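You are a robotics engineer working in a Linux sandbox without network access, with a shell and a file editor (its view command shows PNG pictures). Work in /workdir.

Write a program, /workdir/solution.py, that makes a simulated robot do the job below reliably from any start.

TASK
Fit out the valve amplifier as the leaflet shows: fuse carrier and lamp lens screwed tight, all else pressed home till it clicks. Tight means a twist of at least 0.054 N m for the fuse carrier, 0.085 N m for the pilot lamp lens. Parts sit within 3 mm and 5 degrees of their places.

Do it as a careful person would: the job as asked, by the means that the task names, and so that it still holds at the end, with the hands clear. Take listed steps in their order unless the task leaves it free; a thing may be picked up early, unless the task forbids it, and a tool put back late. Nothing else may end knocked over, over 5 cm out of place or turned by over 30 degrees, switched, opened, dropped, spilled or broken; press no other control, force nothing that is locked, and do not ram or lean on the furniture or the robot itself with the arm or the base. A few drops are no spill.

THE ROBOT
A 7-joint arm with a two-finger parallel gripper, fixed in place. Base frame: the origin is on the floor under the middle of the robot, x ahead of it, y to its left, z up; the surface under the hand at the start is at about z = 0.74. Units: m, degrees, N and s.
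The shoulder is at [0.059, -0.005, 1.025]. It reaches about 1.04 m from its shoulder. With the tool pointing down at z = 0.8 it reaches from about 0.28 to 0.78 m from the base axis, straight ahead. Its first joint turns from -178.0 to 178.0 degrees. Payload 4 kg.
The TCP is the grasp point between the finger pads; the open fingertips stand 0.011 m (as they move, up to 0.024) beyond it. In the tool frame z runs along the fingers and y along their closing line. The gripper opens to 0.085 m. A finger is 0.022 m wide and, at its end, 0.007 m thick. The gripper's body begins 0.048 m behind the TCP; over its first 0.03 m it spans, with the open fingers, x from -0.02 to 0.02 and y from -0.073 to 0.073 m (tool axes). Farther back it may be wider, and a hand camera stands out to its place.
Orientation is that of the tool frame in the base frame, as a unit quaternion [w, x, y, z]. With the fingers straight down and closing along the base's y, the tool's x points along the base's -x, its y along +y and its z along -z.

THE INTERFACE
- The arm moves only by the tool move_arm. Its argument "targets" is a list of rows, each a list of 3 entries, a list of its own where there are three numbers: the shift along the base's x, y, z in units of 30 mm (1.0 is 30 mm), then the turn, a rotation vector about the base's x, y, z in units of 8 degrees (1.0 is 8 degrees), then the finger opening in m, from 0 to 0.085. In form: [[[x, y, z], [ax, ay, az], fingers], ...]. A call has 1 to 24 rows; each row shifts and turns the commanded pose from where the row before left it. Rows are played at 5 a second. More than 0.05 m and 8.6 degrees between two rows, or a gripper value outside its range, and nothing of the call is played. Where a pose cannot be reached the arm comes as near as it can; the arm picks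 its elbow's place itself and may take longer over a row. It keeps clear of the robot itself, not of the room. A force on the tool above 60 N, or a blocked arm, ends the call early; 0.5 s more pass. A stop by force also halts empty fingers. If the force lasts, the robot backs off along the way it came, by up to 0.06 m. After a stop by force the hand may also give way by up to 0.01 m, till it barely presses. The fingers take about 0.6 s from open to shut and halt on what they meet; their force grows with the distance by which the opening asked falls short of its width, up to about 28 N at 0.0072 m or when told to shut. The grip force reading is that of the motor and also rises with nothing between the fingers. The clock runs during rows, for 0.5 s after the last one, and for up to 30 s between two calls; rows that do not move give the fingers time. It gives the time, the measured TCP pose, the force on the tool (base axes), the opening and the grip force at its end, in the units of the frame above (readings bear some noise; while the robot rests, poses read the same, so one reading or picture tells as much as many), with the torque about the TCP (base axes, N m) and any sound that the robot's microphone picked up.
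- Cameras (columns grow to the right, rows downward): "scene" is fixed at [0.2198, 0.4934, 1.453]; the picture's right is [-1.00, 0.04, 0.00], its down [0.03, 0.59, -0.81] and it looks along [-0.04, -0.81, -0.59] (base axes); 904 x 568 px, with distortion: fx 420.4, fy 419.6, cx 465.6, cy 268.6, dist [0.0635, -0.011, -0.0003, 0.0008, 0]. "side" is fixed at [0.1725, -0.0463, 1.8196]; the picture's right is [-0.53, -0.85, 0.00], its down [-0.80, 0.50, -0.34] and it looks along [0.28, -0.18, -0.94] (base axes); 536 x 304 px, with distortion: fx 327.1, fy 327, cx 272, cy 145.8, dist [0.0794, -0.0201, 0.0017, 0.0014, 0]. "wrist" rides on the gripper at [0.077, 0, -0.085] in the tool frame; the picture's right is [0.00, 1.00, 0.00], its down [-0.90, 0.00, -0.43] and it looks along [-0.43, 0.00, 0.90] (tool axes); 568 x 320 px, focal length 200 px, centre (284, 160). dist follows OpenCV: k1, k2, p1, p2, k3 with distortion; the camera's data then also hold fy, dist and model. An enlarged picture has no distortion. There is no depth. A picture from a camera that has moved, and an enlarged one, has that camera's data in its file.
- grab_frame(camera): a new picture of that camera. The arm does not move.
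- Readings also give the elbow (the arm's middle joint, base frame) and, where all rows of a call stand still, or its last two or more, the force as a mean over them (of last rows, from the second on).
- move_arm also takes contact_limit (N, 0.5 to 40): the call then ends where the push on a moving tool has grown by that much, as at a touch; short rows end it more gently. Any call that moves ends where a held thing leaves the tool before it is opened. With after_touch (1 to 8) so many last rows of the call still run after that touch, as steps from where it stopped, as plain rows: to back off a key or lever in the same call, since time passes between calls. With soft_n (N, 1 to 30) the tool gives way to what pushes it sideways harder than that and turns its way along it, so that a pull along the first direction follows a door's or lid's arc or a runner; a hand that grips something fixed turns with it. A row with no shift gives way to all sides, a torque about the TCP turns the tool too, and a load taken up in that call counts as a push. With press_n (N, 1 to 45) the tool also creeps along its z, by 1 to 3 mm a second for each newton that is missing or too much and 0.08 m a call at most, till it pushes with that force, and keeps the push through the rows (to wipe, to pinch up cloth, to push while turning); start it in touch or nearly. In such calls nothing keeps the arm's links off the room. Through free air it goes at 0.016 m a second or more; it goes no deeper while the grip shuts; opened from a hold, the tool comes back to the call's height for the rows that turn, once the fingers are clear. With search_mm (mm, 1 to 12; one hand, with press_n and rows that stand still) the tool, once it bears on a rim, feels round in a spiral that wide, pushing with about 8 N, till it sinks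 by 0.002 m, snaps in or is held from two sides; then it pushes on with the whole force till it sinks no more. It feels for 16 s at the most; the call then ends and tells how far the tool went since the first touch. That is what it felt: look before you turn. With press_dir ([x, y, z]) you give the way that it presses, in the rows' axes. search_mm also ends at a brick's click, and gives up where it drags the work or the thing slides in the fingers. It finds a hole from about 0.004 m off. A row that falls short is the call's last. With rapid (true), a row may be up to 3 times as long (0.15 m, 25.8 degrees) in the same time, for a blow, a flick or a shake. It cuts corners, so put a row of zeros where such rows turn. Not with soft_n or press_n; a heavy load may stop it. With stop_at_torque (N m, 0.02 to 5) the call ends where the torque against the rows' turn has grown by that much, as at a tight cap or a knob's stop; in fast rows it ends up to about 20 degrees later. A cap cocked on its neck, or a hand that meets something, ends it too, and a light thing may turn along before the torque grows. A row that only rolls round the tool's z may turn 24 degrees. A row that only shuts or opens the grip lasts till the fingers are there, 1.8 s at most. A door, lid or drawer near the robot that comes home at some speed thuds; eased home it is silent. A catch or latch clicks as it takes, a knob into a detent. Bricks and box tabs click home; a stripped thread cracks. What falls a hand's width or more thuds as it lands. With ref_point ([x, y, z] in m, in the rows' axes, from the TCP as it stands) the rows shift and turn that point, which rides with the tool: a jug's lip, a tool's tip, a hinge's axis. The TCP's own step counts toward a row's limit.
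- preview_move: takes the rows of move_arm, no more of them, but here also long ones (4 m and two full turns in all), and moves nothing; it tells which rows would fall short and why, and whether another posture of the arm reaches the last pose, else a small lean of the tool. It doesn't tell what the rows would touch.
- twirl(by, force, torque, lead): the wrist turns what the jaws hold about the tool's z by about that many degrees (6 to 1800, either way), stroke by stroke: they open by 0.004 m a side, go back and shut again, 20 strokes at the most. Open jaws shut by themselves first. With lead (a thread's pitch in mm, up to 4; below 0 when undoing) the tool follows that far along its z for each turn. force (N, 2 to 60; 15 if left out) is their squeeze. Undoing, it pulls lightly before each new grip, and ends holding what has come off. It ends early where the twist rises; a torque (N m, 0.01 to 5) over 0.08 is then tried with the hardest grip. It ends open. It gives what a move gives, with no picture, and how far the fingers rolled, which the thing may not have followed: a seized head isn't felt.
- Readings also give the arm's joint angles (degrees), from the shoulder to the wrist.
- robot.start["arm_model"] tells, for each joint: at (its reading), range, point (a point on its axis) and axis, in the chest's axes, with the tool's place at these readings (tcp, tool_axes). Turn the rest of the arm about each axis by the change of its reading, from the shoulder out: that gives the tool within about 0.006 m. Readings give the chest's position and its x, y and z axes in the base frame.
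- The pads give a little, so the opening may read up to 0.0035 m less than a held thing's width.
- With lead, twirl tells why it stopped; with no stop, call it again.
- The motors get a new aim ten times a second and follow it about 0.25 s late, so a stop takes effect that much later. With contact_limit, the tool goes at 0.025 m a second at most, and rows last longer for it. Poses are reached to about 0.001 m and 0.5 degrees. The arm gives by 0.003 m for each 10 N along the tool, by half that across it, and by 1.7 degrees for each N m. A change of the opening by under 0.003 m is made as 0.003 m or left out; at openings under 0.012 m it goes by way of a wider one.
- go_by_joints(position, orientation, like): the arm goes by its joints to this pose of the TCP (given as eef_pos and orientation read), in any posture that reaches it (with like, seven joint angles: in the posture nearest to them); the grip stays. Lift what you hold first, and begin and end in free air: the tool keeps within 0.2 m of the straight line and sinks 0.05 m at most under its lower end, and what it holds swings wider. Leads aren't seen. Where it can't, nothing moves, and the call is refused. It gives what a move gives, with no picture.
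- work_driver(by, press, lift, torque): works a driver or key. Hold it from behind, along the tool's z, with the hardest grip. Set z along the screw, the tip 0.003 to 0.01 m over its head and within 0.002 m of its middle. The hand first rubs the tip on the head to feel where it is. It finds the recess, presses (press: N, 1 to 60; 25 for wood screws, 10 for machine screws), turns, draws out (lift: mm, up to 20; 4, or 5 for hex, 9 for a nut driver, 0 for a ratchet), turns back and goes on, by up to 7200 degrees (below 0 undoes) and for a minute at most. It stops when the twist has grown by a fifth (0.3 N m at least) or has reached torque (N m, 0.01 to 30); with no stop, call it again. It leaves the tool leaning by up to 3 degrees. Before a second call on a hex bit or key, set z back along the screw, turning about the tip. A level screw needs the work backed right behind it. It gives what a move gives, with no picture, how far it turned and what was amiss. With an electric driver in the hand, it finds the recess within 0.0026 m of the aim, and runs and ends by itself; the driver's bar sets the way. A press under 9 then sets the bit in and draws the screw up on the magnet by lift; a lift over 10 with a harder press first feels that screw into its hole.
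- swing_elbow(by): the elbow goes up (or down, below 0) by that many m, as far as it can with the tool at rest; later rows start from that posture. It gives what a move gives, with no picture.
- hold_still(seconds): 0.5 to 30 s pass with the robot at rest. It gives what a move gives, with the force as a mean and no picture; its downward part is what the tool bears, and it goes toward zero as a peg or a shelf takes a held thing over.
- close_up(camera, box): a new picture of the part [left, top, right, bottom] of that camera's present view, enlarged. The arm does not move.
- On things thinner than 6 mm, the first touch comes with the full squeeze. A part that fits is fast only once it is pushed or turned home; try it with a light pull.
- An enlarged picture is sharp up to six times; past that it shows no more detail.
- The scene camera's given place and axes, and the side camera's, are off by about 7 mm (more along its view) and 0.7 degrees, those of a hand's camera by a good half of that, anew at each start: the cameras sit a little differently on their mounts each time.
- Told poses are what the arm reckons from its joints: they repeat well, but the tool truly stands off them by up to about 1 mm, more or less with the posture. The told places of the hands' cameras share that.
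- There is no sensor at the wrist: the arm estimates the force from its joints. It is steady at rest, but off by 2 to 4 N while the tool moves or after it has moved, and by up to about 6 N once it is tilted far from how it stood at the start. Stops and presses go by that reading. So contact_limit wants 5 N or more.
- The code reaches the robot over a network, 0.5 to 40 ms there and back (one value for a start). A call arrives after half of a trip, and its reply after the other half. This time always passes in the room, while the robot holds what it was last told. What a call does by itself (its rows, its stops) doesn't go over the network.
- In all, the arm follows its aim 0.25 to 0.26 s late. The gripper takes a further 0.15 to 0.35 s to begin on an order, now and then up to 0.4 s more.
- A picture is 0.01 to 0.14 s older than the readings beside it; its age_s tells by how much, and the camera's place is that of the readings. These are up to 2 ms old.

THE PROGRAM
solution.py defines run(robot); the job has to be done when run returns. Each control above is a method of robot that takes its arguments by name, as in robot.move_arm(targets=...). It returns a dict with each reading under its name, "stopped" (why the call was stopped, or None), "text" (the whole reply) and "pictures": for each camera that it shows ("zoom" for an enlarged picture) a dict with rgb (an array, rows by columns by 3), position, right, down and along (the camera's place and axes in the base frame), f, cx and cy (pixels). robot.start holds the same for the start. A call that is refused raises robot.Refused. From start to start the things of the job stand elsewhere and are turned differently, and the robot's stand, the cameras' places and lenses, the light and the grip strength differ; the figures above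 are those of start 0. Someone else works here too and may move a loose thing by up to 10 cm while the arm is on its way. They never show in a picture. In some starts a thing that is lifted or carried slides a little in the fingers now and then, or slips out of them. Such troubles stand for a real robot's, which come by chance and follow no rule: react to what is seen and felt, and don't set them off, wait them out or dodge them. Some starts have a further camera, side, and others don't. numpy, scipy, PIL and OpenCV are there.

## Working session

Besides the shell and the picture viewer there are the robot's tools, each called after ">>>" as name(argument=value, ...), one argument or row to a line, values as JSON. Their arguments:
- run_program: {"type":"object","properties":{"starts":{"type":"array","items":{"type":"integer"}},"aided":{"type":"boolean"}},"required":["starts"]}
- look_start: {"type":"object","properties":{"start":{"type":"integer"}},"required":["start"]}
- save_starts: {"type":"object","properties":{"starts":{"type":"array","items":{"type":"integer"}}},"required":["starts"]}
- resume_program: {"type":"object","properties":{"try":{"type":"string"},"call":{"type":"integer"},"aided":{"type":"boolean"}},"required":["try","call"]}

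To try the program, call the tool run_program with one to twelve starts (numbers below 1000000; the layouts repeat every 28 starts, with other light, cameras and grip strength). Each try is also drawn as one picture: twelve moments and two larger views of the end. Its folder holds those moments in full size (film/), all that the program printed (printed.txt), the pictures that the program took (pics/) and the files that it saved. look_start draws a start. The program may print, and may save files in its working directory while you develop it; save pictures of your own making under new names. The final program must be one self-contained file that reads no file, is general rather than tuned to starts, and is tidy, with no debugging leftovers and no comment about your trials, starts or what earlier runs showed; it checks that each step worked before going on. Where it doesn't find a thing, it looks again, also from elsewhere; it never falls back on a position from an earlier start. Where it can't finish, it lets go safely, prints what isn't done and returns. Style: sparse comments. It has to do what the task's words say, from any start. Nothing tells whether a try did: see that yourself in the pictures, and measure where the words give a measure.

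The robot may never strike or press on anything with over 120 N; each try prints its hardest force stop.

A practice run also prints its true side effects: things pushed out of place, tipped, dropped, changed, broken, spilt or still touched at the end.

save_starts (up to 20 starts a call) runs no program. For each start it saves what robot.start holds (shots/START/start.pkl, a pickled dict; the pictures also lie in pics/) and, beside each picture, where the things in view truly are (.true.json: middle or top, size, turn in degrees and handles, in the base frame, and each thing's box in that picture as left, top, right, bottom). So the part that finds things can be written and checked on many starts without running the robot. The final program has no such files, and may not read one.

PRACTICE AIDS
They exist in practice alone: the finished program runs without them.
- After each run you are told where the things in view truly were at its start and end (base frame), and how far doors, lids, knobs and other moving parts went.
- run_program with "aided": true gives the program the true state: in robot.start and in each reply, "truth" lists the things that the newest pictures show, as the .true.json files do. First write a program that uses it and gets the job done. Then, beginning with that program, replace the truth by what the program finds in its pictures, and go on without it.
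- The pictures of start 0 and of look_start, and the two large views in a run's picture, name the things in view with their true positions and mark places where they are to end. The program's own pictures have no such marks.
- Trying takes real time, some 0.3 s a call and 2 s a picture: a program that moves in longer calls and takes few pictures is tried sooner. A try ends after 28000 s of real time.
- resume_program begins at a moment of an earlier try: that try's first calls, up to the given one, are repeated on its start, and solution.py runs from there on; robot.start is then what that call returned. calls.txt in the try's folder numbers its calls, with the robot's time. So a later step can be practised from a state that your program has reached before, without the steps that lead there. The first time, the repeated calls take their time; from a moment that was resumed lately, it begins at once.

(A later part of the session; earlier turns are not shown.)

View /workdir/tmp/a.png

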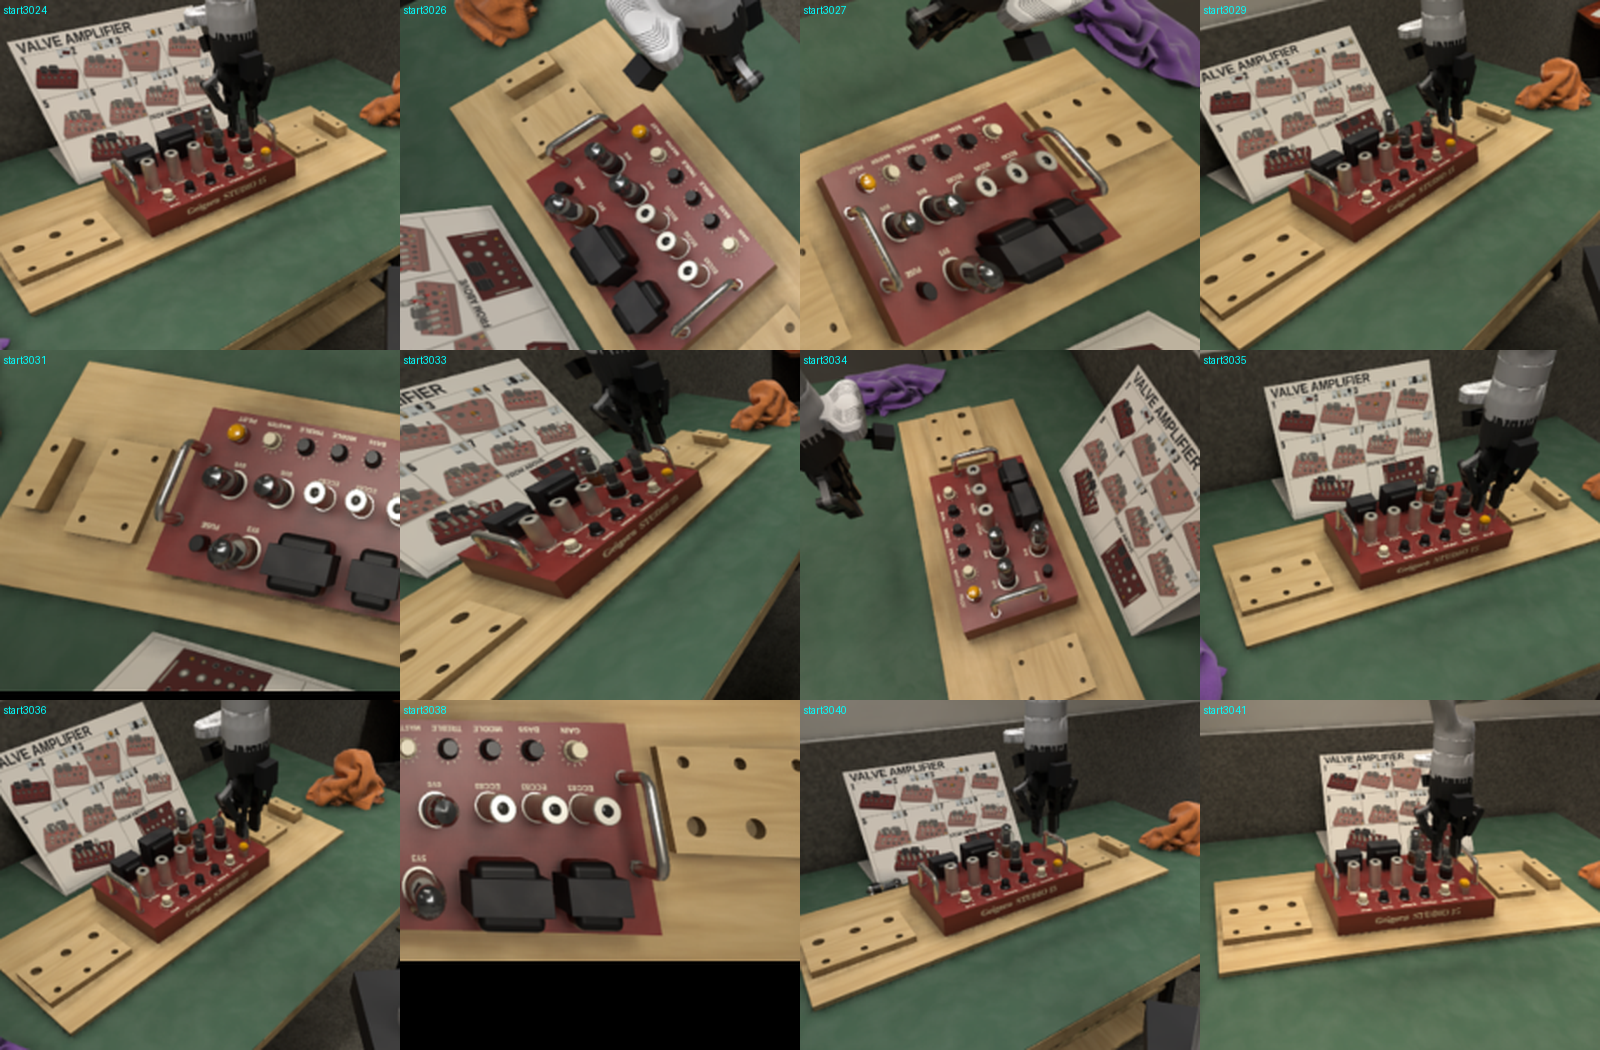

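View /workdir/runs/037_start3040/film.png

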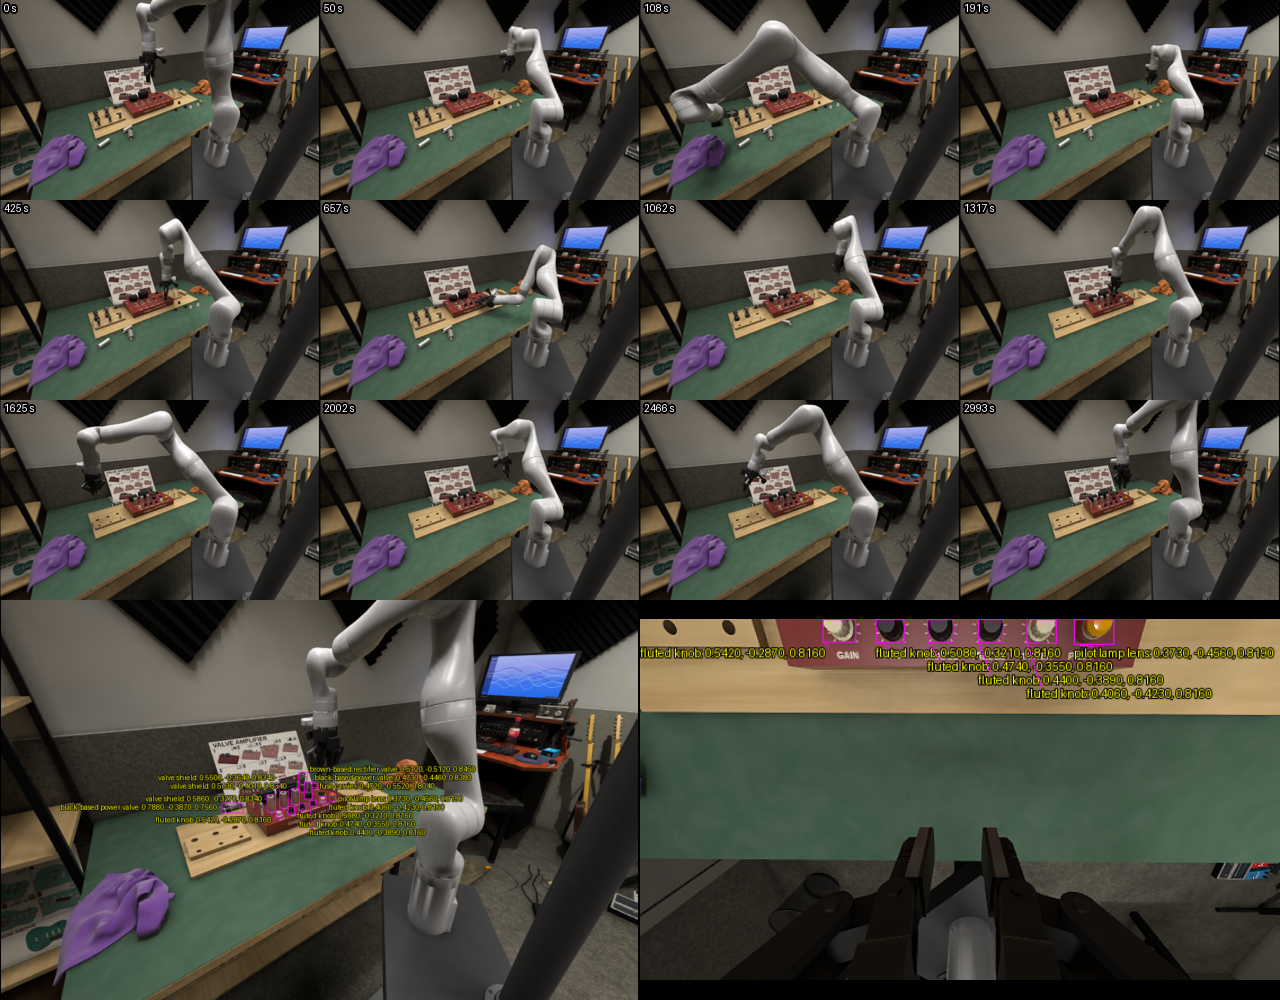

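```bash
cd /workdir && cat src/i_grasp.py
```

```text
# ---------------------------------------------------------------- choosing a grasp

PAD_HALF, PAD_LENGTH = 0.011, 0.035
SIDE_GAP = 3 * MM


@dataclass(eq=False)
class Grasp:
    """A pose of the tool in a part's frame."""
    p: np.ndarray
    r: np.ndarray
    width: float
    cost: float = 0.0

    @property
    def tilt(self):
        return angle_between(self.r[:, 2], -UP)


def gap_to(part, p, r, opening):
    balls = hand_balls(round(opening, 4))
    return (distance_to([part], p[..., None, :] + balls[:, :3] @ r.T) - balls[:, 3]).min(-1)


def pinches(kind, low, high, tilts, backs, least=7):
    """Grasps of a turned part, between two heights, with the fingers coming from its x side."""
    heights = np.arange(low, high, 0.5) * MM
    width = round(2 * kind.radius_at(heights).max(), 4)
    tip = tip_reach(width)
    for tilt, side, back in itertools.product(tilts, (1, -1), backs):
        along = -slant(0, tilt)
        r = np.c_[np.cross(side * EY, along), side * EY, along]
        depths = np.array([-3.4, 0, 3.5, 8] if tilt > 10 else [0]) * MM
        if 20 < tilt < 90:  # with the pads' corner just off the ground that the part lies on
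            skimming = (np.array([1.7, 2.5]) * MM - kind.radius - PAD_HALF * along[2]) / along[0]
            depths = np.r_[depths, skimming[skimming < 3.5 * MM]]
        for depth in depths if back <= high - low + 8 else ():
            p = (high - back) * MM * UP + (depth - tip) * along
            x, _, z = ((heights[:, None] * UP - p) @ r).T
            bite = np.min([PAD_HALF - np.abs(x), tip - z, z - tip + PAD_LENGTH], 0) / MM
            contact = 0.5 * (bite > 0).sum()
            if contact >= least and bite.max() >= 2.5:
                yield Grasp(p, r, width, max(22 - contact, 0) / 12 + max(6 - bite.max(), 0) / 3)


def sound(kind, grasps):
    """Those of the grasps in which only the pads touch the part, the best first."""
    part = Part(kind, np.zeros(3), np.eye(3))
    return sorted((replace(grasp, cost=grasp.cost + grasp.tilt / 30) for grasp in grasps
                   if gap_to(part, grasp.p, grasp.r, grasp.width + 1.5 * MM) > 0), key=lambda grasp: grasp.cost)


def round_rod(rod, rolls, tilts, backs):
    """Grasps of one of a handle's rods, with the fingers coming from so many degrees round it."""
    return [Grasp(rod.foot + frame @ grasp.p, frame @ grasp.r, grasp.width, grasp.cost)
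            for grasp in pinches(rod.kind, 0, rod.kind.length / MM, tilts, backs)
            for frame in rod.frame @ turn(UP, rolls)]


@functools.lru_cache(maxsize=None)
def grasps_of(kind):
    if kind is HANDLE:
        bar = Part(BAR, BAR_HEIGHT * UP - BAR.length / 2 * EY, np.c_[UP, EX, EY])
        grasps = round_rod(bar, np.arange(-90, 91, 15), (90, 70, 50), (35,))
    else:
        tilts, backs = (0, 4, 15, 30, 45, 60, 75, 90, 110, 130, 145), (2, 5, 8, 11, 15, 18, 21, 29)
        grasps = [grasp for low, high in kind.grips for grasp in pinches(kind, low, high, tilts, backs)]
    return sound(kind, grasps)


@functools.lru_cache(maxsize=None)
def makeshift_grasps_of(kind):
    """Grasps that are good only to move a part: by a rim, a thin end, a leg or the pads' edge, or from end to end."""
    if kind is HANDLE:
        bar, leg = Part(kind, np.zeros(3), np.eye(3)).pieces()[:2]
        rolls = np.arange(0, 360, 15)
        return sound(kind, round_rod(bar, rolls, (90, 60), (12, 23, 47, 58))
                     + round_rod(leg, rolls, (60, 90, 120), (12, 22, 32)))
    grasps = []
    for low, high, _ in np.array(kind.drums) / MM if kind.length < 0.05 else ():
        grasps += pinches(kind, low, high, (45, 60, 75, 90, 105, 120, 135), np.arange(-7, high - low + 8, 4), 3)
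    grasps = sound(kind, grasps)
    if kind.length < 0.062:
        grasps += [Grasp(kind.length / 2 * UP + aside * MM * EY + (tip_reach(kind.length) - 0.005) * EX,
                         np.c_[-side * EY, side * UP, -EX], round(kind.length, 4), 5 + abs(aside) / 7)
                   for aside in (0, 3.5, -3.5, 7, -7) for side in (1, -1)]
    return grasps


def tool_poses(grasps, part):
    """For each grasp, the tool's poses all round the part."""
    if part.kind is HANDLE:
        frames = part.frame @ turn(UP, np.array([0, 180]))
    else:
        x = unit(np.cross(np.cross(part.axis, UP if abs(part.axis[2]) < 0.98 else EX), part.axis))
        frames = np.c_[x, np.cross(part.axis, x), part.axis] @ turn(UP, np.arange(0, 360, 15))
    p, r = np.array([grasp.p for grasp in grasps]), np.array([grasp.r for grasp in grasps])
    return part.foot + np.einsum("sij,gj->gsi", frames, p), frames @ r[:, None]


def way_up(part):
    """The first move of a part that is taken up: out of its hole, if it stands in one."""
    holes = [hole for hole, _ in holes_for(part.kind)] if part.axis[2] > 0.9 else []
    if any(np.linalg.norm(part.foot[:2] - hole[:2]) < 0.006 for hole in holes):
        tops = [seat.clear for seat in SEATS
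                if seat.home.kind is part.kind and np.linalg.norm(part.foot[:2] - seat.home.foot[:2]) < 0.006]
        return part.axis * (max(tops, default=part.foot[2] + part.kind.peg) + 0.006 - part.foot[2])
    return 0.008 * UP


def way_down(seat):
    return (seat.clear + 0.010 - seat.home.foot[2]) * UP


@dataclass
class Pick:
    grasp: Grasp
    p: np.ndarray
    r: np.ndarray
    start: np.ndarray
    opening: float
    settled: Part  # the part as it lies once the fingers have shut
    cost: float


@dataclass
class Shove:
    p: np.ndarray
    r: np.ndarray
    way: np.ndarray
    slack: float  # till the fingertips touch
    length: float


class Planner:
    """Weighs grasps by the room that the hand and the arm have where a part lies and where it is to go."""

    def __init__(self, mover):
        self.mover, self.arm, self.world = mover, mover.arm, mover.world
        self.failed = []

    def strain(self, grasps, part, lift, without=None, spare=2 * SIDE_GAP, least=LEAST_GAP):
        """The tool's poses round the part and their cost, infinite where the hand cannot be."""
        p, r = tool_poses(grasps, part)
        shape = p.shape[:2]
        p, r = p.reshape(-1, 3), r.reshape(-1, 3, 3)
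        widths = np.repeat([grasp.width for grasp in grasps], shape[1])
        cost = np.full(len(p), np.inf)
        for width in set(widths):
            some = np.flatnonzero((widths == width) & (r[:, 2, 2] < 0.1))
            if not len(some):
                continue
            q, room = self.arm.kin.inverse(p[some], r[some])
            room = np.minimum(room, self.arm.kin.room_beside(p[some] + lift, r[some], q))
            balls = np.unique(np.vstack([hand_balls(round(min(width + extra, FULL_OPEN), 4))
                                         for extra in np.linspace(0, spare, 2 + int(spare / 0.02))]), axis=0)
            balls[:, 3] += 0.03 * np.maximum(-balls[:, 2], 0)
            gap = np.where(room > 3 * (least - LEAST_GAP) / MM, 0.01, -1)
            for group in (balls[:, 3] > 0.016, balls[:, 3] < 0.002, (balls[:, 3] >= 0.002) & (balls[:, 3] <= 0.016)):
                free = gap > least
                gap[free] = np.minimum(gap[free], self.world.clearance(
                    p[some[free]], r[some[free]], balls[group], reach=balls[group, 3].max() + 0.01, without=without))
            awkward = np.maximum(8 - room, 0) / 8 + np.maximum(20 - np.abs(q[:, 5]), 0) / 10 + np.abs(q[:, 6]) / 900
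            cost[some] = np.where(gap > least, awkward + np.maximum(5 - gap / MM, 0) / 3, np.inf)
        return p.reshape(*shape, 3), r.reshape(*shape, 3, 3), cost.reshape(shape)

    def way_out(self, p, r, opening, part, least=LEAST_GAP):
        """The point, clear of the part, from which the open hand slides straight to this pose."""
        rising, q = unit(UP - r[:, 1] * r[2, 1]), self.arm.kin.inverse(p, r)[0]
        for way in (-r[:, 2], unit(rising - r[:, 2]), rising):
            line = p + np.arange(0, 0.1, 0.005)[:, None] * way
            gaps = gap_to(part, line, r, opening)
            line = line[:5 + np.argmax(np.r_[gaps[4:-1] > 0.012, True])]
            rs, balls = np.broadcast_to(r, (len(line), 3, 3)), body_balls(opening)
            if (gaps.min() > 0 and self.world.clearance(line, rs, balls, without=part).min() > least
                    and self.arm.kin.room_beside(line, rs, q).min() > -4
                    and self.mover.stations(line[-1], r, q, balls)):
                return line[-1]
        return None

    def pick(self, part, grasps, weigh, settled=None, spare=2 * SIDE_GAP):
        """The best pick of the part; weigh gives what the grasps cost afterwards."""
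        settled, options = settled or part, []
        for i in range(0, len(grasps), 30):
            chunk = grasps[i:i + 30]
            if len(options) >= 20 and chunk[0].cost > options[4][0]:
                break
            after = weigh(chunk)
            chunk, after = [grasp for grasp, a in zip(chunk, after) if a < np.inf], after[after < np.inf]
            if chunk:
                p, r, cost = self.strain(chunk, settled, way_up(settled), part, spare)
                for other in self.failed:
                    cost += 3 * ((np.linalg.norm(p - other.p, axis=-1) < 0.015)
                                 & (np.linalg.norm(r - other.r, axis=(-1, -2)) < 0.6))
                options += [(cost[g, s] + after[g] + chunk[g].cost, chunk[g], p[g, s], r[g, s])
                            for g, s in np.argwhere(cost < np.inf)]
                options.sort(key=lambda option: option[0])
        for cost, grasp, p, r in options[:40]:
            loaded = body_balls(grasp.width, settled.seen_from(p, r))
            if not self.mover.stations(p + way_up(settled), r, self.arm.kin.inverse(p, r)[0], loaded, part):
                continue
            for extra in (0.010, 0.005, 0):
                opening = min(grasp.width + spare + extra, FULL_OPEN)
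                if not extra or self.world.clearance(p, r, body_balls(opening), without=part) > extra / 3:
                    start = self.way_out(p, r, opening, part)
                    if start is not None:
                        return Pick(grasp, p, r, start, opening, settled, cost)
        return None

    def pick_for(self, part, seat):
        """A pick that also serves to put the part on its seat."""
        return self.pick(part, [grasp for grasp in grasps_of(part.kind) if grasp.tilt < 91],
                         lambda grasps: self.strain(grasps, seat.home, way_down(seat), part)[2].min(1))

    def pick_to_move(self, part, forced=False):
        """Any pick; a forced one turns or shifts a lying part as the fingers shut."""
        def weigh(grasps):
            return np.array([abs(grasp.tilt - 75) / 60 - grasp.tilt / 30 + 3 for grasp in grasps])

        aside = unit(np.cross(part.axis, UP) + 1e-9)
        sides = grasps_of(part.kind)
        ways = [(sides, 0, 0, 6), (sides, 3, 0, 6), (makeshift_grasps_of(part.kind), 0, 0, 6)]
        if forced:
            ways = [(sides, 0, 20, 22), (sides, 7, 0, 14), (sides, 0, 42, 45)]  # shift, turn and spare opening
        for grasps, shift, spin, spare in ways:
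            for sign in (1, -1) if shift or spin else (0,):
                settled = part.moved(sign * shift * MM * aside, np.radians(sign * spin) * UP)
                found = self.pick(part, grasps, weigh, settled, spare * MM)
                if found:
                    return found
        return None

    def lanes(self, part, way, lengths):
        """Poses of the shut hand behind the part, its gap to it, and the cost of pushing it so far."""
        skin, balls, aside = part.skin(), body_balls(0), np.cross(UP, way)
        grid = np.meshgrid(range(0, 360, 90), (0, 12, -12, 25, -25, 42, -42), range(-30, 46, 15), range(-8, 9, 4))
        spin, roll, pitch, off = (g.ravel() for g in grid)
        r = turn(way, roll) @ turn(aside, pitch) @ hand_axes(bearing(way) + spin)
        rear = part.middle if abs(part.axis @ way) < 0.9 else part.at(part.kind.length * (part.axis @ way < 0))
        rear = rear - way * (((rear - skin) @ way).max() + 0.018)
        height = skin[:, 2].min() + 0.004 - (r[:, 2] @ balls[:, :3].T - balls[:, 3]).min(1)
        p = rear + r[..., 2] * ((height - rear[2]) / r[:, 2, 2])[:, None] + off[:, None] * MM * aside
        slack = (distance_to([part], p[:, None] + balls[:, :3] @ np.swapaxes(r, 1, 2)) - balls[:, 3]).min(1)
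        crooked = np.hypot(roll, pitch) / 40 + np.abs(off) / 5
        p, r, slack, crooked = (x[(slack > 0.003) & (slack < 0.012)] for x in (p, r, slack, crooked))
        q, cost, costs = self.arm.kin.inverse(p, r)[0], crooked.copy(), []
        for length in lengths:
            free = cost < np.inf
            at = p[free] + (length + slack[free, None] * (length > 0)) * way
            gap = self.world.clearance(at, r[free], balls, reach=0.06, without=part)
            fits = (gap > 2 * MM) & (self.arm.kin.room_beside(at, r[free], q[free]) > 0)
            cost[free] = np.where(fits, np.maximum(cost[free], crooked[free] + 2 - gap.clip(0, 0.004) / 0.002), np.inf)
            costs.append(cost.copy())
        return p, r, slack, np.array(costs)

    def shove(self, part, forced=False):
        """The shortest push with the shut fingertips that slides the part to where it can be picked.

        A forced one may roll it, or only bring it further into the open.
        """
        ways, lengths, skin = heading(np.arange(0, 360, 45)), np.arange(0, 0.161, 0.01), part.skin()
        if abs(part.axis[2]) < 0.9:
            ways = [way for way in (*ways[::2], *heading(bearing(part.axis) + np.arange(0, 360, 90)))
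                    if abs(way @ part.axis) > 0.9 or forced]
        elif part.kind.peg:  # it stands in a hole, or would topple
            return None
        grasps, options = grasps_of(part.kind) + makeshift_grasps_of(part.kind) * forced, []
        for way in ways:
            rubs = self.world.distance(skin + lengths[:, None, None] * way, without=part).min(1)
            ground = self.world.distance(np.r_[part.middle[:2], skin[:, 2].min()] + lengths[:, None] * way, loose=False)
            count = np.argmin(np.r_[(rubs > min(rubs[0], 0) - 0.003) & (ground < ground[0] + 0.003), False])
            p, r, slack, costs = self.lanes(part, way, lengths[:count])
            inward = way @ unit((self.arm.kin.shoulder - part.middle) * [1, 1, 0])
            for k in range(2, np.isfinite(costs).any(1).sum()):
                picks = self.strain(grasps, part.moved(lengths[k - 1] * way), 0.008 * UP, part)[2]
                freed = (picks < 2).sum() >= 3
                if freed or forced and inward > -0.3:
                    worth = lengths[k] / 0.03 if freed else 12 - 3 * inward - min(lengths[k], 0.05) / 0.02
                    options += [(cost + worth, Shove(p[i], r[i], way, slack[i], lengths[k]))
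                                for i, cost in enumerate(costs[k]) if cost < np.inf]
                if freed:
                    break
        for _, shove in sorted(options, key=lambda option: option[0])[:20]:
            ends = shove.p, shove.p + shove.length * shove.way
            if not any(np.allclose(shove.r, other.r) for other in self.failed) and all(
                    self.mover.stations(p, shove.r, self.arm.kin.inverse(p, shove.r)[0], body_balls(0), without)
                    for p, without in zip(ends, (None, part))):
                return shove
        return None

    def way_to_move(self, part):
        return self.pick_to_move(part) or self.shove(part) or self.pick_to_move(part, forced=True)

    def hindrance(self, part):
        """A neighbour that keeps the hand from the part and can itself be moved."""
        loose = self.world.loose
        near = [other for other in sorted(loose, key=lambda other: distance_to([other], part.middle))
                if other is not part and distance_to([other], part.middle) < 0.2][:5]
        for group in [[other] for other in near] + [near[:count] for count in range(2, len(near) + 1)]:
            self.world.loose = [other for other in loose if other not in group]
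            helps = self.way_to_move(part)
            self.world.loose = loose
            for other in group[::-1] if helps else ():
                if self.way_to_move(other):
                    return other
        return None

    def places(self, grasp, target, lift, without=None):
        """Poses of the tool that hold the part at the target, the best first."""
        p, r, cost = (x[0] for x in self.strain([grasp], target, lift, without, least=0))
        cost = cost + np.abs(self.arm.kin.inverse(p, r)[0] - self.arm.q).max(-1) / 300 + 12 * np.abs(r[:, 2, 1])
        return [(cost[i], p[i], r[i]) for i in np.argsort(cost) if cost[i] < np.inf]

    def open_spots(self):
        """A few places on the table, well away from the other parts and in easy reach."""
        spots = np.array([[x, y, TABLE] for x in np.arange(-0.30, 0.41, 0.05) for y in (-0.23, -0.26, -0.29)])
        crowding = np.maximum(0.1 - distance_to(self.world.loose, spots), 0) / 0.01
        stretch = np.abs(np.linalg.norm((spots - self.arm.kin.shoulder)[:, :2], axis=1) - 0.5) / 0.08
        return spread_out(spots, np.tile(UP, (len(spots), 1)), -crowding - stretch - (spots[:, 1] < -0.28), 0.12, 3)[0]

    def lay_downs(self, grasp):
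        """Tool poses that put the load down in the open, first those from which it goes straight to its seat."""
        kind = self.arm.load.kind
        seat = next(seat for seat in SEATS if seat.home.kind is kind and seat.home not in self.world.fitted)
        onward = [g for g in grasps_of(kind) if g.tilt < 91]
        onward = [g for g, cost in zip(onward, self.strain(onward, seat.home, way_down(seat))[2].min(1)) if cost < 2]
        spots, options = self.open_spots(), []
        for tilts in ((90,) if kind.peg else (0, 90), (72, 108), (55, 125)):
            for spot, tilt, yaw in itertools.product(spots, tilts, range(0, 360, 30)):
                if yaw and not tilt:
                    continue
                frame = turn(UP, yaw) @ turn(EY, tilt)
                target = Part(kind, spot - frame[:, 2] * kind.length / 2, frame)
                target = target.moved((TABLE - target.skin()[:, 2].min()) * UP)
                rolling_off = abs(target.axis[0]) * (1 if tilt == 90 else 20)
                for cost, p, r in self.places(grasp, target.moved(MM * UP), 0.02 * UP)[:1]:
                    fitting = [g for g in onward if (g.tilt > 25) == (tilt > 0)][:400 if kind is HANDLE else 40]
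                    then = min(self.strain(fitting, target, 0.01 * UP)[2].min(1) + [g.cost for g in fitting]
                               if fitting else [20])
                    options.append((cost + rolling_off + min(then, 20), p, r))
            if options:
                break
        return [(p, r) for _, p, r in sorted(options, key=lambda option: option[0])]
```

```bash
cd /workdir && cat src/c_world.py
```

```text
# ---------------------------------------------------------------- what is in the way


def tip_reach(opening):
    """How far the fingertips stand beyond the TCP."""
    return np.sqrt(0.0575 ** 2 - (0.037 - (0.0854 - opening) / 2) ** 2) - 0.033


@functools.lru_cache(maxsize=None)
def hand_balls(opening):
    """The hand as balls (x, y, z, radius) in the tool frame."""
    h, t = opening / 2 / MM, tip_reach(opening) / MM
    knuckle = np.interp(h, [0, 10, 42.7], [58, 61, 64.4]), np.interp(h, [0, 10, 42.7], [-67.5, -71, -90])
    finger = [(x, h + 3.5, t - z, 3.5) for x in (-7.5, 0, 7.5) for z in (3.5, 9, 15, 21, 27, 34)]
    finger += [(x, h + y, t - 0.5, 0.5) for x in (-10.5, 0, 10.5) for y in (0.5, 6.5)]
    finger += [(x, h + 9, t - z, 5) for x in (-3, 3) for z in (11, 19, 27, 35)]
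    finger += [(x, h + y, t - 49.5, 8) for x in (-7.5, 7.5) for y in (9, 17, 25)]
    finger += [(x, y, z, 8) for x in (-7, 7) for y, z in np.linspace((h + 26, t - 50), knuckle, 4)[1:]]
    finger += [(x, y, z, 7) for x in (-12.5, 12.5) for y, z in np.linspace((h + 8, t - 47), (13, -78), 4)[:3]]
    finger += [(x, 10, -59, 10) for x in (-9, 9)] + [(0, 24, -84, 20), (0, 46, -88, 15)]
    finger += [(60, 24, -150, 26), (82, 14, -102, 24)]
    body = [(0, 0, -110, 39), (0, 0, -135, 40), (-42, 0, -100, 19), (-42, 0, -116, 19), (52, 0, -112, 20)]
    body += [(0, 0, -z, 49) for z in (165, 200, 240, 275, 310)]
    return np.array(finger + [(x, -y, z, r) for x, y, z, r in finger] + body) * MM


def drum_distance(points, middle, axis, half, radius):
    local = points - middle.astype(points.dtype)
    along = local @ axis.astype(points.dtype)
    a = np.abs(along) - half
    b = np.sqrt(np.maximum(np.einsum("...i,...i", local, local) - along ** 2, 0)) - radius
    return np.hypot(np.maximum(a, 0), np.maximum(b, 0)) + np.minimum(np.maximum(a, b), 0)


def box_distance(points, middle, half, axes):
    d = np.abs((points - middle.astype(points.dtype)) @ axes.astype(points.dtype)) - half.astype(points.dtype)
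    outside = np.maximum(d, 0)
    depth = np.minimum(np.maximum(np.maximum(d[:, 0], d[:, 1]), d[:, 2]), 0)
    return np.sqrt(np.einsum("ij,ij->i", outside, outside)) + depth


def distance_to(parts, points):
    return np.min([drum_distance(points, *drum) for part in parts for drum in part.drums()]
                  or [np.ones(points.shape[:-1])], 0)


def box(ranges):
    low, high = np.reshape(ranges, (3, 2)).T * MM
    return (low + high) / 2, (high - low) / 2, np.eye(3)


UNSEEN = [box((-650, -150, -400, 400, 740, 855)), box((-700, 700, -400, 400, 740, 825))]  # where parts may stand


class World:
    """Boxes and cylinders, with the distance to them."""

    def __init__(self):
        self.boxes = {name: box(ranges) for name, ranges in BLOCKS.items()}
        self.boxes["leaflet"] = np.array([0.015, 0.348, 0.810]), np.array([0.28, 0.175, 0.1]), turn(EX, 53.5)
        self.unseen = UNSEEN
        self.fitted, self.loose, self.heaps = [], [], []
        self.place_chassis(np.zeros(3), np.eye(3))

    def place_chassis(self, p, r):
        """Sets the chassis, with its seats, at this pose; it stands loose on the board."""
        for name, ranges in CHASSIS.items():
            middle, half, _ = box(ranges)
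            self.boxes[name] = p + r @ middle, half, r
        self.posts = [(p + r @ [x * MM, y * MM, DECK], UP, top * MM - DECK, radius * MM) for x, y, radius, top in POSTS]
        for seat in SEATS:
            seat.home.foot, seat.home.frame = p + r @ seat.on_chassis, r

    def distance(self, points, reach=0.08, without=None, loose=True):
        """Distance from points to all that lies within reach of them."""
        flat = points.reshape(-1, 3).astype(np.float32)
        nearest = np.full(len(flat), reach, np.float32)
        if not len(flat):
            return nearest.reshape(points.shape[:-1])
        columns = np.ascontiguousarray(flat.T)
        low, high = columns.min(1), columns.max(1)
        parts = self.fitted + self.loose * loose
        drums = self.posts + self.heaps * loose + [d for part in parts if part is not without for d in part.drums()]
        solids = [(box_distance, b, np.abs(b[2]) @ b[1]) for b in [*self.boxes.values()] + self.unseen * loose]
        solids += [(drum_distance, d, np.abs(d[1]) * d[2] + d[3]) for d in drums]
        for measure, solid, span in solids:
            first, last = solid[0] - span - reach, solid[0] + span + reach
            if (first < high).all() and (last > low).all():
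                near = np.flatnonzero((columns[2] < last[2]) & (columns[0] > first[0]) & (columns[0] < last[0])
                                      & (columns[1] > first[1]) & (columns[1] < last[1]))
                nearest[near] = np.minimum(nearest[near], measure(flat[near], *solid))
        return nearest.reshape(points.shape[:-1])

    def clearance(self, p, r, balls, **options):
        """The least gap between the balls, riding with the tool, and the world, for each pose."""
        points = p[..., None, :] + balls[:, :3] @ np.swapaxes(r, -1, -2)
        return (self.distance(points, **options) - balls[:, 3]).min(-1)
```

```bash
cd /workdir && cat src/l_main.py; ls dev
```

```text
# ---------------------------------------------------------------- the job

ATTEMPTS = 9
FITS_OVER = {LENS: BULB, SHIELD: SMALL}
MISHAPS = Trouble, ValueError, IndexError  # the last two where pictures show too little to work from


class Fitter:
    def __init__(self, robot):
        self.arm, self.world = Arm(robot), World()
        self.mover = Mover(self.arm, self.world)
        self.eyes = Eyes(self.mover)
        self.scout, self.planner = Scout(self.eyes), Planner(self.mover)
        self.hands = Hands(self.scout, self.planner)
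        self.open_seats = list(SEATS)
        self.stale = True

    def parts_for(self, seat):
        """The loose parts that suit the seat; for what is missing it looks again from elsewhere."""
        for surveys in itertools.count():
            parts = [part for part in self.world.loose if part.kind is seat.home.kind]
            if parts and not self.stale or surveys == 3:
                return parts
            if surveys:
                self.scout.change_sides()
            self.scout.survey(self.open_seats)
            self.stale = not surveys and len(self.world.loose) < len(self.open_seats)

    def move_out(self, part, way):
        """Lays a part in the open, or slides it that way; gives it as it should lie then."""
        if way is None:
            raise Trouble(f"the {part.kind.name} is out of the hand's reach")
        if isinstance(way, Shove):
            return self.hands.shove(part, way)
        self.hands.take(part, way)
        return self.hands.put_down()

    def fetch(self, part, seat):
        """Gets a measured part into the hand, held so that it can go on its seat."""
        planner = self.planner
        for _ in range(6):
            pick = planner.pick_for(part, seat)
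            if pick:
                return self.hands.take(part, pick)
            way = planner.way_to_move(part)
            other = None if way else planner.hindrance(part)
            if other:
                other = self.scout.examine(other)
                self.move_out(other, planner.way_to_move(other))
            else:
                part = self.move_out(part, way or planner.shove(part, forced=True))
            part = self.scout.examine(part)
        raise Trouble(f"no grasp suits the {part.kind.name}")

    def choose(self, parts, seat):
        """The handiest part, but first one that is in the seat or would be hemmed in beside it."""
        def cost(part):
            if stands_in(part, seat):
                return -100
            pick = self.planner.pick_for(part, seat)
            beside = np.linalg.norm(part.middle - seat.home.middle) < 0.07
            return (pick.cost if pick else 40 - part.score) - 50 * beside
        return min(parts, key=cost) if len(parts) > 1 else parts[0]

    def fit(self, seat, parts, afresh):
        """Puts one of the parts on the seat; unless afresh, one that already stands in it is only made fast."""
        arm, hands = self.arm, self.hands
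        part, clicked = self.scout.examine(self.choose(parts, seat)), False
        if afresh or not stands_in(part, seat):
            self.fetch(part, seat)
            hands.insert(seat)
            clicked = arm.snapped
            if not seat.torque or hands.grasp.tilt > 6:
                part = hands.let_go()
                if not clicked:
                    part = self.scout.examine(part)
                    if not stands_in(part, seat):
                        raise Trouble("it does not stand in its seat")
        if seat.torque:
            if arm.load is None:
                hands.regrip(part)
            hands.screw(seat)
            part = hands.let_go()
        elif not clicked:
            hands.press_on(part, seat)
        self.world.loose.remove(part)
        self.world.fitted.append(seat.home)
        self.open_seats.remove(seat)

    def free_hand(self):
        if self.arm.load is not None:
            self.arm.play([STILL] * 2)
            seated = any(stands_in(self.hands.held, seat) for seat in self.open_seats)
            self.hands.let_go() if seated else self.hands.put_down()

    def attend(self, seat):
        if any(other.home.kind is FITS_OVER.get(seat.home.kind) and other.label == seat.label
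               for other in self.open_seats):
            return
        self.planner.failed, self.scout.swing = [], 0
        for attempt in range(ATTEMPTS):
            try:
                self.free_hand()
                parts = self.parts_for(seat)
                if parts:
                    self.scout.follow_chassis()
                    self.fit(seat, parts, afresh=attempt % 3 == 2)
                return
            except MISHAPS as trouble:
                print(f"{seat.home.kind.name}, {seat.label}: {trouble}")
                self.scout.change_sides()
                self.stale |= isinstance(trouble, Lost) or attempt % 3 == 2

    def withdraw(self):
        for _ in range(3):
            with contextlib.suppress(*MISHAPS):
                self.free_hand()
                if self.mover.travel(np.array([0, -0.2, 1.0]), hand_axes(90)):
                    return
        raise Trouble("the hand could not be drawn back")

    def work(self):
        locate_bench(self.arm, self.eyes)
        for seat in SEATS:
            self.attend(seat)
        self.withdraw()


def run(robot):
    fitter = Fitter(robot)
    try:
        fitter.work()
    except MISHAPS as trouble:
        print(trouble)
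    for seat in fitter.open_seats:
        print(f"not done: {seat.home.kind.name}, {seat.label}")
L
S
__pycache__
ba0.py
build.py
cal0.pkl
cal1.pkl
cal10.pkl
cal12.pkl
cal13.pkl
cal2.pkl
cal4.pkl
cal6.pkl
cal8.pkl
cal9.pkl
cfg.json
cmp.py
cmp50.py
ed.py
ends.py
exp.py
hooks.py
hooks_base.py
hooks_drop.py
lib0.py
load.py
main.py
meas.py
meas2.py
mon.sh
mont.py
off.py
sim.py
stub.sh
t1.py
t10.py
t11.py
t12.py
t13.py
t14.py
t15.py
t16.py
t17.py
t18.py
t19.py
t2.py
t20.py
t21.py
t22.py
t23.py
t24.py
t25.py
t26.py
t27.py
t28.py
t29.py
t3.py
t30.py
t31.py
t32.py
t33.py
t4.py
t40.py
t41.py
t42.py
t43.py
t44.py
t45.py
t46.py
t47.py
t48.py
t49.py
t5.py
t50.py
t51.py
t52.py
t53.py
t54.py
t55.py
t56.py
t57.py
t58.py
t59.py
t6.py
t60.py
t61.py
t62.py
t63.py
t64.py
t65.py
t66.py
t67.py
t7.py
t8.py
t9.py
t_cal.py
t_cov.py
t_ik.py
t_lay.py
tile.py
```

```bash
cd /workdir && cat dev/load.py dev/t67.py | head -80; cat dev/stub.sh; cat dev/cfg.json; sed -n 1,200p dev/hooks_drop.py | head -120
```

```text
import glob,pickle,time,sys
for _f in sorted(glob.glob('/workdir/src/*.py')): exec(compile(open(_f).read(),_f,'exec'))
np.set_printoptions(precision=4,suppress=True,linewidth=170)
sys.path.insert(0,'/workdir/dev')
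from mont import mont
class Fake:
    Refused=KeyError
    def __init__(s,start): s.start=start
def start_of(n): return pickle.load(open(f'/workdir/shots/{n}/start.pkl','rb'))
def truth_of(n):
    import json
    seen={}
    for f in glob.glob(f'/workdir/shots/{n}/pics/*.true.json'):
        for t in json.load(open(f))['things']: seen[(t['name'],tuple(t['centre']))]=t
    return list(seen.values())
import sys,re; ARG2=sys.argv[1:]; sys.argv=sys.argv[:1]; exec(open('/workdir/dev/t66.py').read())
def prep2(run):
    a,e,S,err,_=replay(groups(run)[0]); K=Kinematics(shoulder_of(run),0)
    J={int(m[1]):np.array(eval(m[2]),float) for m in re.finditer(r' c(\d+) t\d+ .* J (\[.*?\])',open(run+'/log.txt').read())}
    out=[]
    for n,(w,ds) in zip([int(l.split()[0]) for l in open(run+'/calls.txt') if 'close_up' in l],S):
        out.append((w,ds,J[max(k for k in J if k<=n)]))
    return a,e,K,[o for o in out if o[1]]
for run in ARG2:
  try:
    a,e,K,S=prep2(run)
    def fn(y): return np.r_[y[4:7]/0.004*0.04,y[7:10]/0.007*0.04,y[2]/0.001*0.04,y[10:]/0.002*0.04,model(K,S,y,y[10:])]
    x0=np.r_[a.origin,np.radians(a.yaw),e.mount,np.zeros(7)]; r=least_squares(fn,x0,x_scale=0.001); y=r.x
    sd=np.sqrt(np.diag(np.linalg.inv(r.jac.T@r.jac)))*0.04
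    print(run[5:].replace('_start','s'),f"{np.sqrt(np.mean(fn(x0)[14:]**2)):.2f} -> {np.sqrt(np.mean(r.fun[14:]**2)):.3f}",(y[:3]*1e3).round(1),round(np.degrees(y[3]),2),(y[4:10]*1e3).round(1),(y[10:]*1e3).round(1),flush=True)
  except Exception as x: print(run,repr(x)[:60])
print((sd*1e3).round(2))
echo "exec(open('/workdir/dev/main.py').read())" > /workdir/solution.py
{"cached":0,"limit":4500,"same":4}
@hook(Scout,'survey')
def _(f,s,wanted):
    log('  survey'); seen=[]; g=s.eyes.go_and_see
    def spy(*a,**k): v=g(*a,**k); seen.append(v); return v
    s.eyes.go_and_see=spy
    try: f(s,wanted)
    finally: del s.eyes.go_and_see
    NP[0]+=1; dump('survey',seen,fitted=[ser(p) for p in s.world.fitted],wanted=[k.home.kind.name for k in wanted])
    log(f'  survey #{NP[0]} found {len(s.world.loose)}/{len(wanted)}'); [log('      ',desc(p)) for p in s.world.loose]
@hook(Scout,'examine')
def _(f,s,part,**kw):
    try: b=f(s,part,**kw)
    except Trouble:
        k=pic('lost',s.views,[part]); dump('examine',s.views,part=ser(part),others=[ser(p) for p in s.others(part)]); log(f'  examine #{k} LOST',desc(part),vs(part)); raise
    k=pic('examine',s.views,[b]); t=true_of(b); dump('examine',s.views,part=ser(part),others=[ser(p) for p in s.others(b)],truth=t)
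    log(f'  examine #{k}',desc(b),vs(b),'moved',((b.middle-part.middle)*1000).round(1),round(angle_between(b.axis,part.axis))); return b
@hook(Scout,'look')
def _(f,s,*a,**k): s.last=f(s,*a,**k); return s.last
@hook(Scout,'confirm')
def _(f,s,part):
    s.last=None
    try: return f(s,part)
    finally:
      if s.last is not None:
        g=max(s.guesses(part,[s.last],1),key=lambda g:g.score); e=snap_to_edges(part,[s.last],(EX,EY),[],others=s.others(part))
        k=pic('confirm',[s.last],[part]); dump('confirm',[s.last],part=ser(part),others=[ser(p) for p in s.others(part)],truth=true_of(part))
        log(f'  confirm #{k} region {g.score:.2f} off {((g.middle-part.middle)*1000).round(1)} edge {e.score:.2f} off {((e.middle-part.middle)*1000).round(1)}',vs(part))
@hook(Scout,'measure')
def _(f,s,part,views): s.views=views; return f(s,part,views)
@hook(Hands,'take')
def _(f,s,part,pick): log('  take',gd(pick),'at',(pick.p*1000).round(1)); return f(s,part,pick)
@hook(Hands,'hover')
def _(f,s,*a):
    p,r=f(s,*a); log('  hover',(p*1000).round(1),'lean',round(angle_between(r[:,2],-UP)),'az',round(bearing(r[:,0])))
    if s.arm.load is not None:
        w=s.held; v=s.scout.look(w); k=pic('held',[v],[w]); dump('held',[v],part=ser(w),truth=true_of(w)); log(f'  held #{k} | before',vs(w),'|')
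    return p,r
@hook(Hands,'put_down')
def _(f,s,*a): log('  put_down'); b=f(s,*a); log('  put at',desc(b)); return b
@hook(Fitter,'fit')
def _(f,s,seat,*a,**k):
    f(s,seat,*a,**k)
    v=s.scout.look(seat.home); k=pic('done',[v],[seat.home]); dump('done',[v],part=ser(seat.home),truth=true_of(seat.home)); log(f'  done #{k}',vs(seat.home))

@hook(Hands,'press_on')
def _(f,s,*a): print('(press_on)'); return f(s,*a)
@hook(Planner,'hindrance')
def _(f,s,*a): b=f(s,*a); log('  hindrance',b and desc(b)); return b
class Abort(Exception): pass
@hook(Fitter,'free_hand')
def _(f,s,*a):
    if time.time()-T0>CFG.get('limit',3000): raise Abort('time')
    return f(s,*a)
@hook(World,'place_chassis')
def _(f,s,p,r): log('  chassis',(p*1000).round(2),round(bearing(r[:,0]),3)); return f(s,p,r)
@hook(Hands,'shove')
def _(f,s,part,x):
    log(f'  shove way {x.way.round(2)} len {x.length*1000:.0f} slack {x.slack*1000:.0f} z {x.r[:,2].round(2)} x {x.r[:,0].round(2)} p {(x.p*1000).round()}',desc(part)); print('(shove)')
    b=f(s,part,x); log('  shoved to',desc(b)); return b
DONE=set()
def drop(s,spin,leg,tilt=0,down=0.004):
    arm=s.arm; h=s.held; pivot=h.foot+leg*LEG_SPREAD*h.frame[:,1]; r=turn(UP,spin)@turn(h.frame[:,0],tilt*leg)
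    arm.line(pivot+r@(arm.p-pivot)-down*UP,r@arm.r,step=0.004,contact_limit=6); arm.load=None; arm.fingers(0.03); arm.play([STILL]*4); arm.line(arm.p+0.05*UP); arm.fingers(0)
    log('  DROPPED',spin,leg,tilt); raise Lost('(test drop)')
PLAN={0:('seat',35,-1,10),1:('seat',25,1,6),2:('seat',30,1,8),4:('take',60,1,4),6:('seat',-35,-1,8),8:('take',25,-1,12),9:('take',-30,1,8),10:('seat',-20,1,10),12:('seat',-50,1,6),13:('seat',-25,1,6)}
@hook(Hands,'take')
def _(f,s,part,pick):
    f(s,part,pick); k=PLAN[which(SPY)]
    if part.kind is HANDLE and k[0]=='take' and not DONE and (which(SPY)%4<2 or SEATS[17] not in SPY.F.open_seats): DONE.add(1); drop(s,*k[1:],down=0.008)
@hook(Hands,'hover')
def _(f,s,*a):
    b=f(s,*a); k=PLAN[which(SPY)]
    if s.arm.load is not None and k[0]=='seat' and not DONE and (which(SPY)%4<2 or SEATS[17] not in SPY.F.open_seats): DONE.add(1); drop(s,*k[1:],down=0.012)
    return b
```

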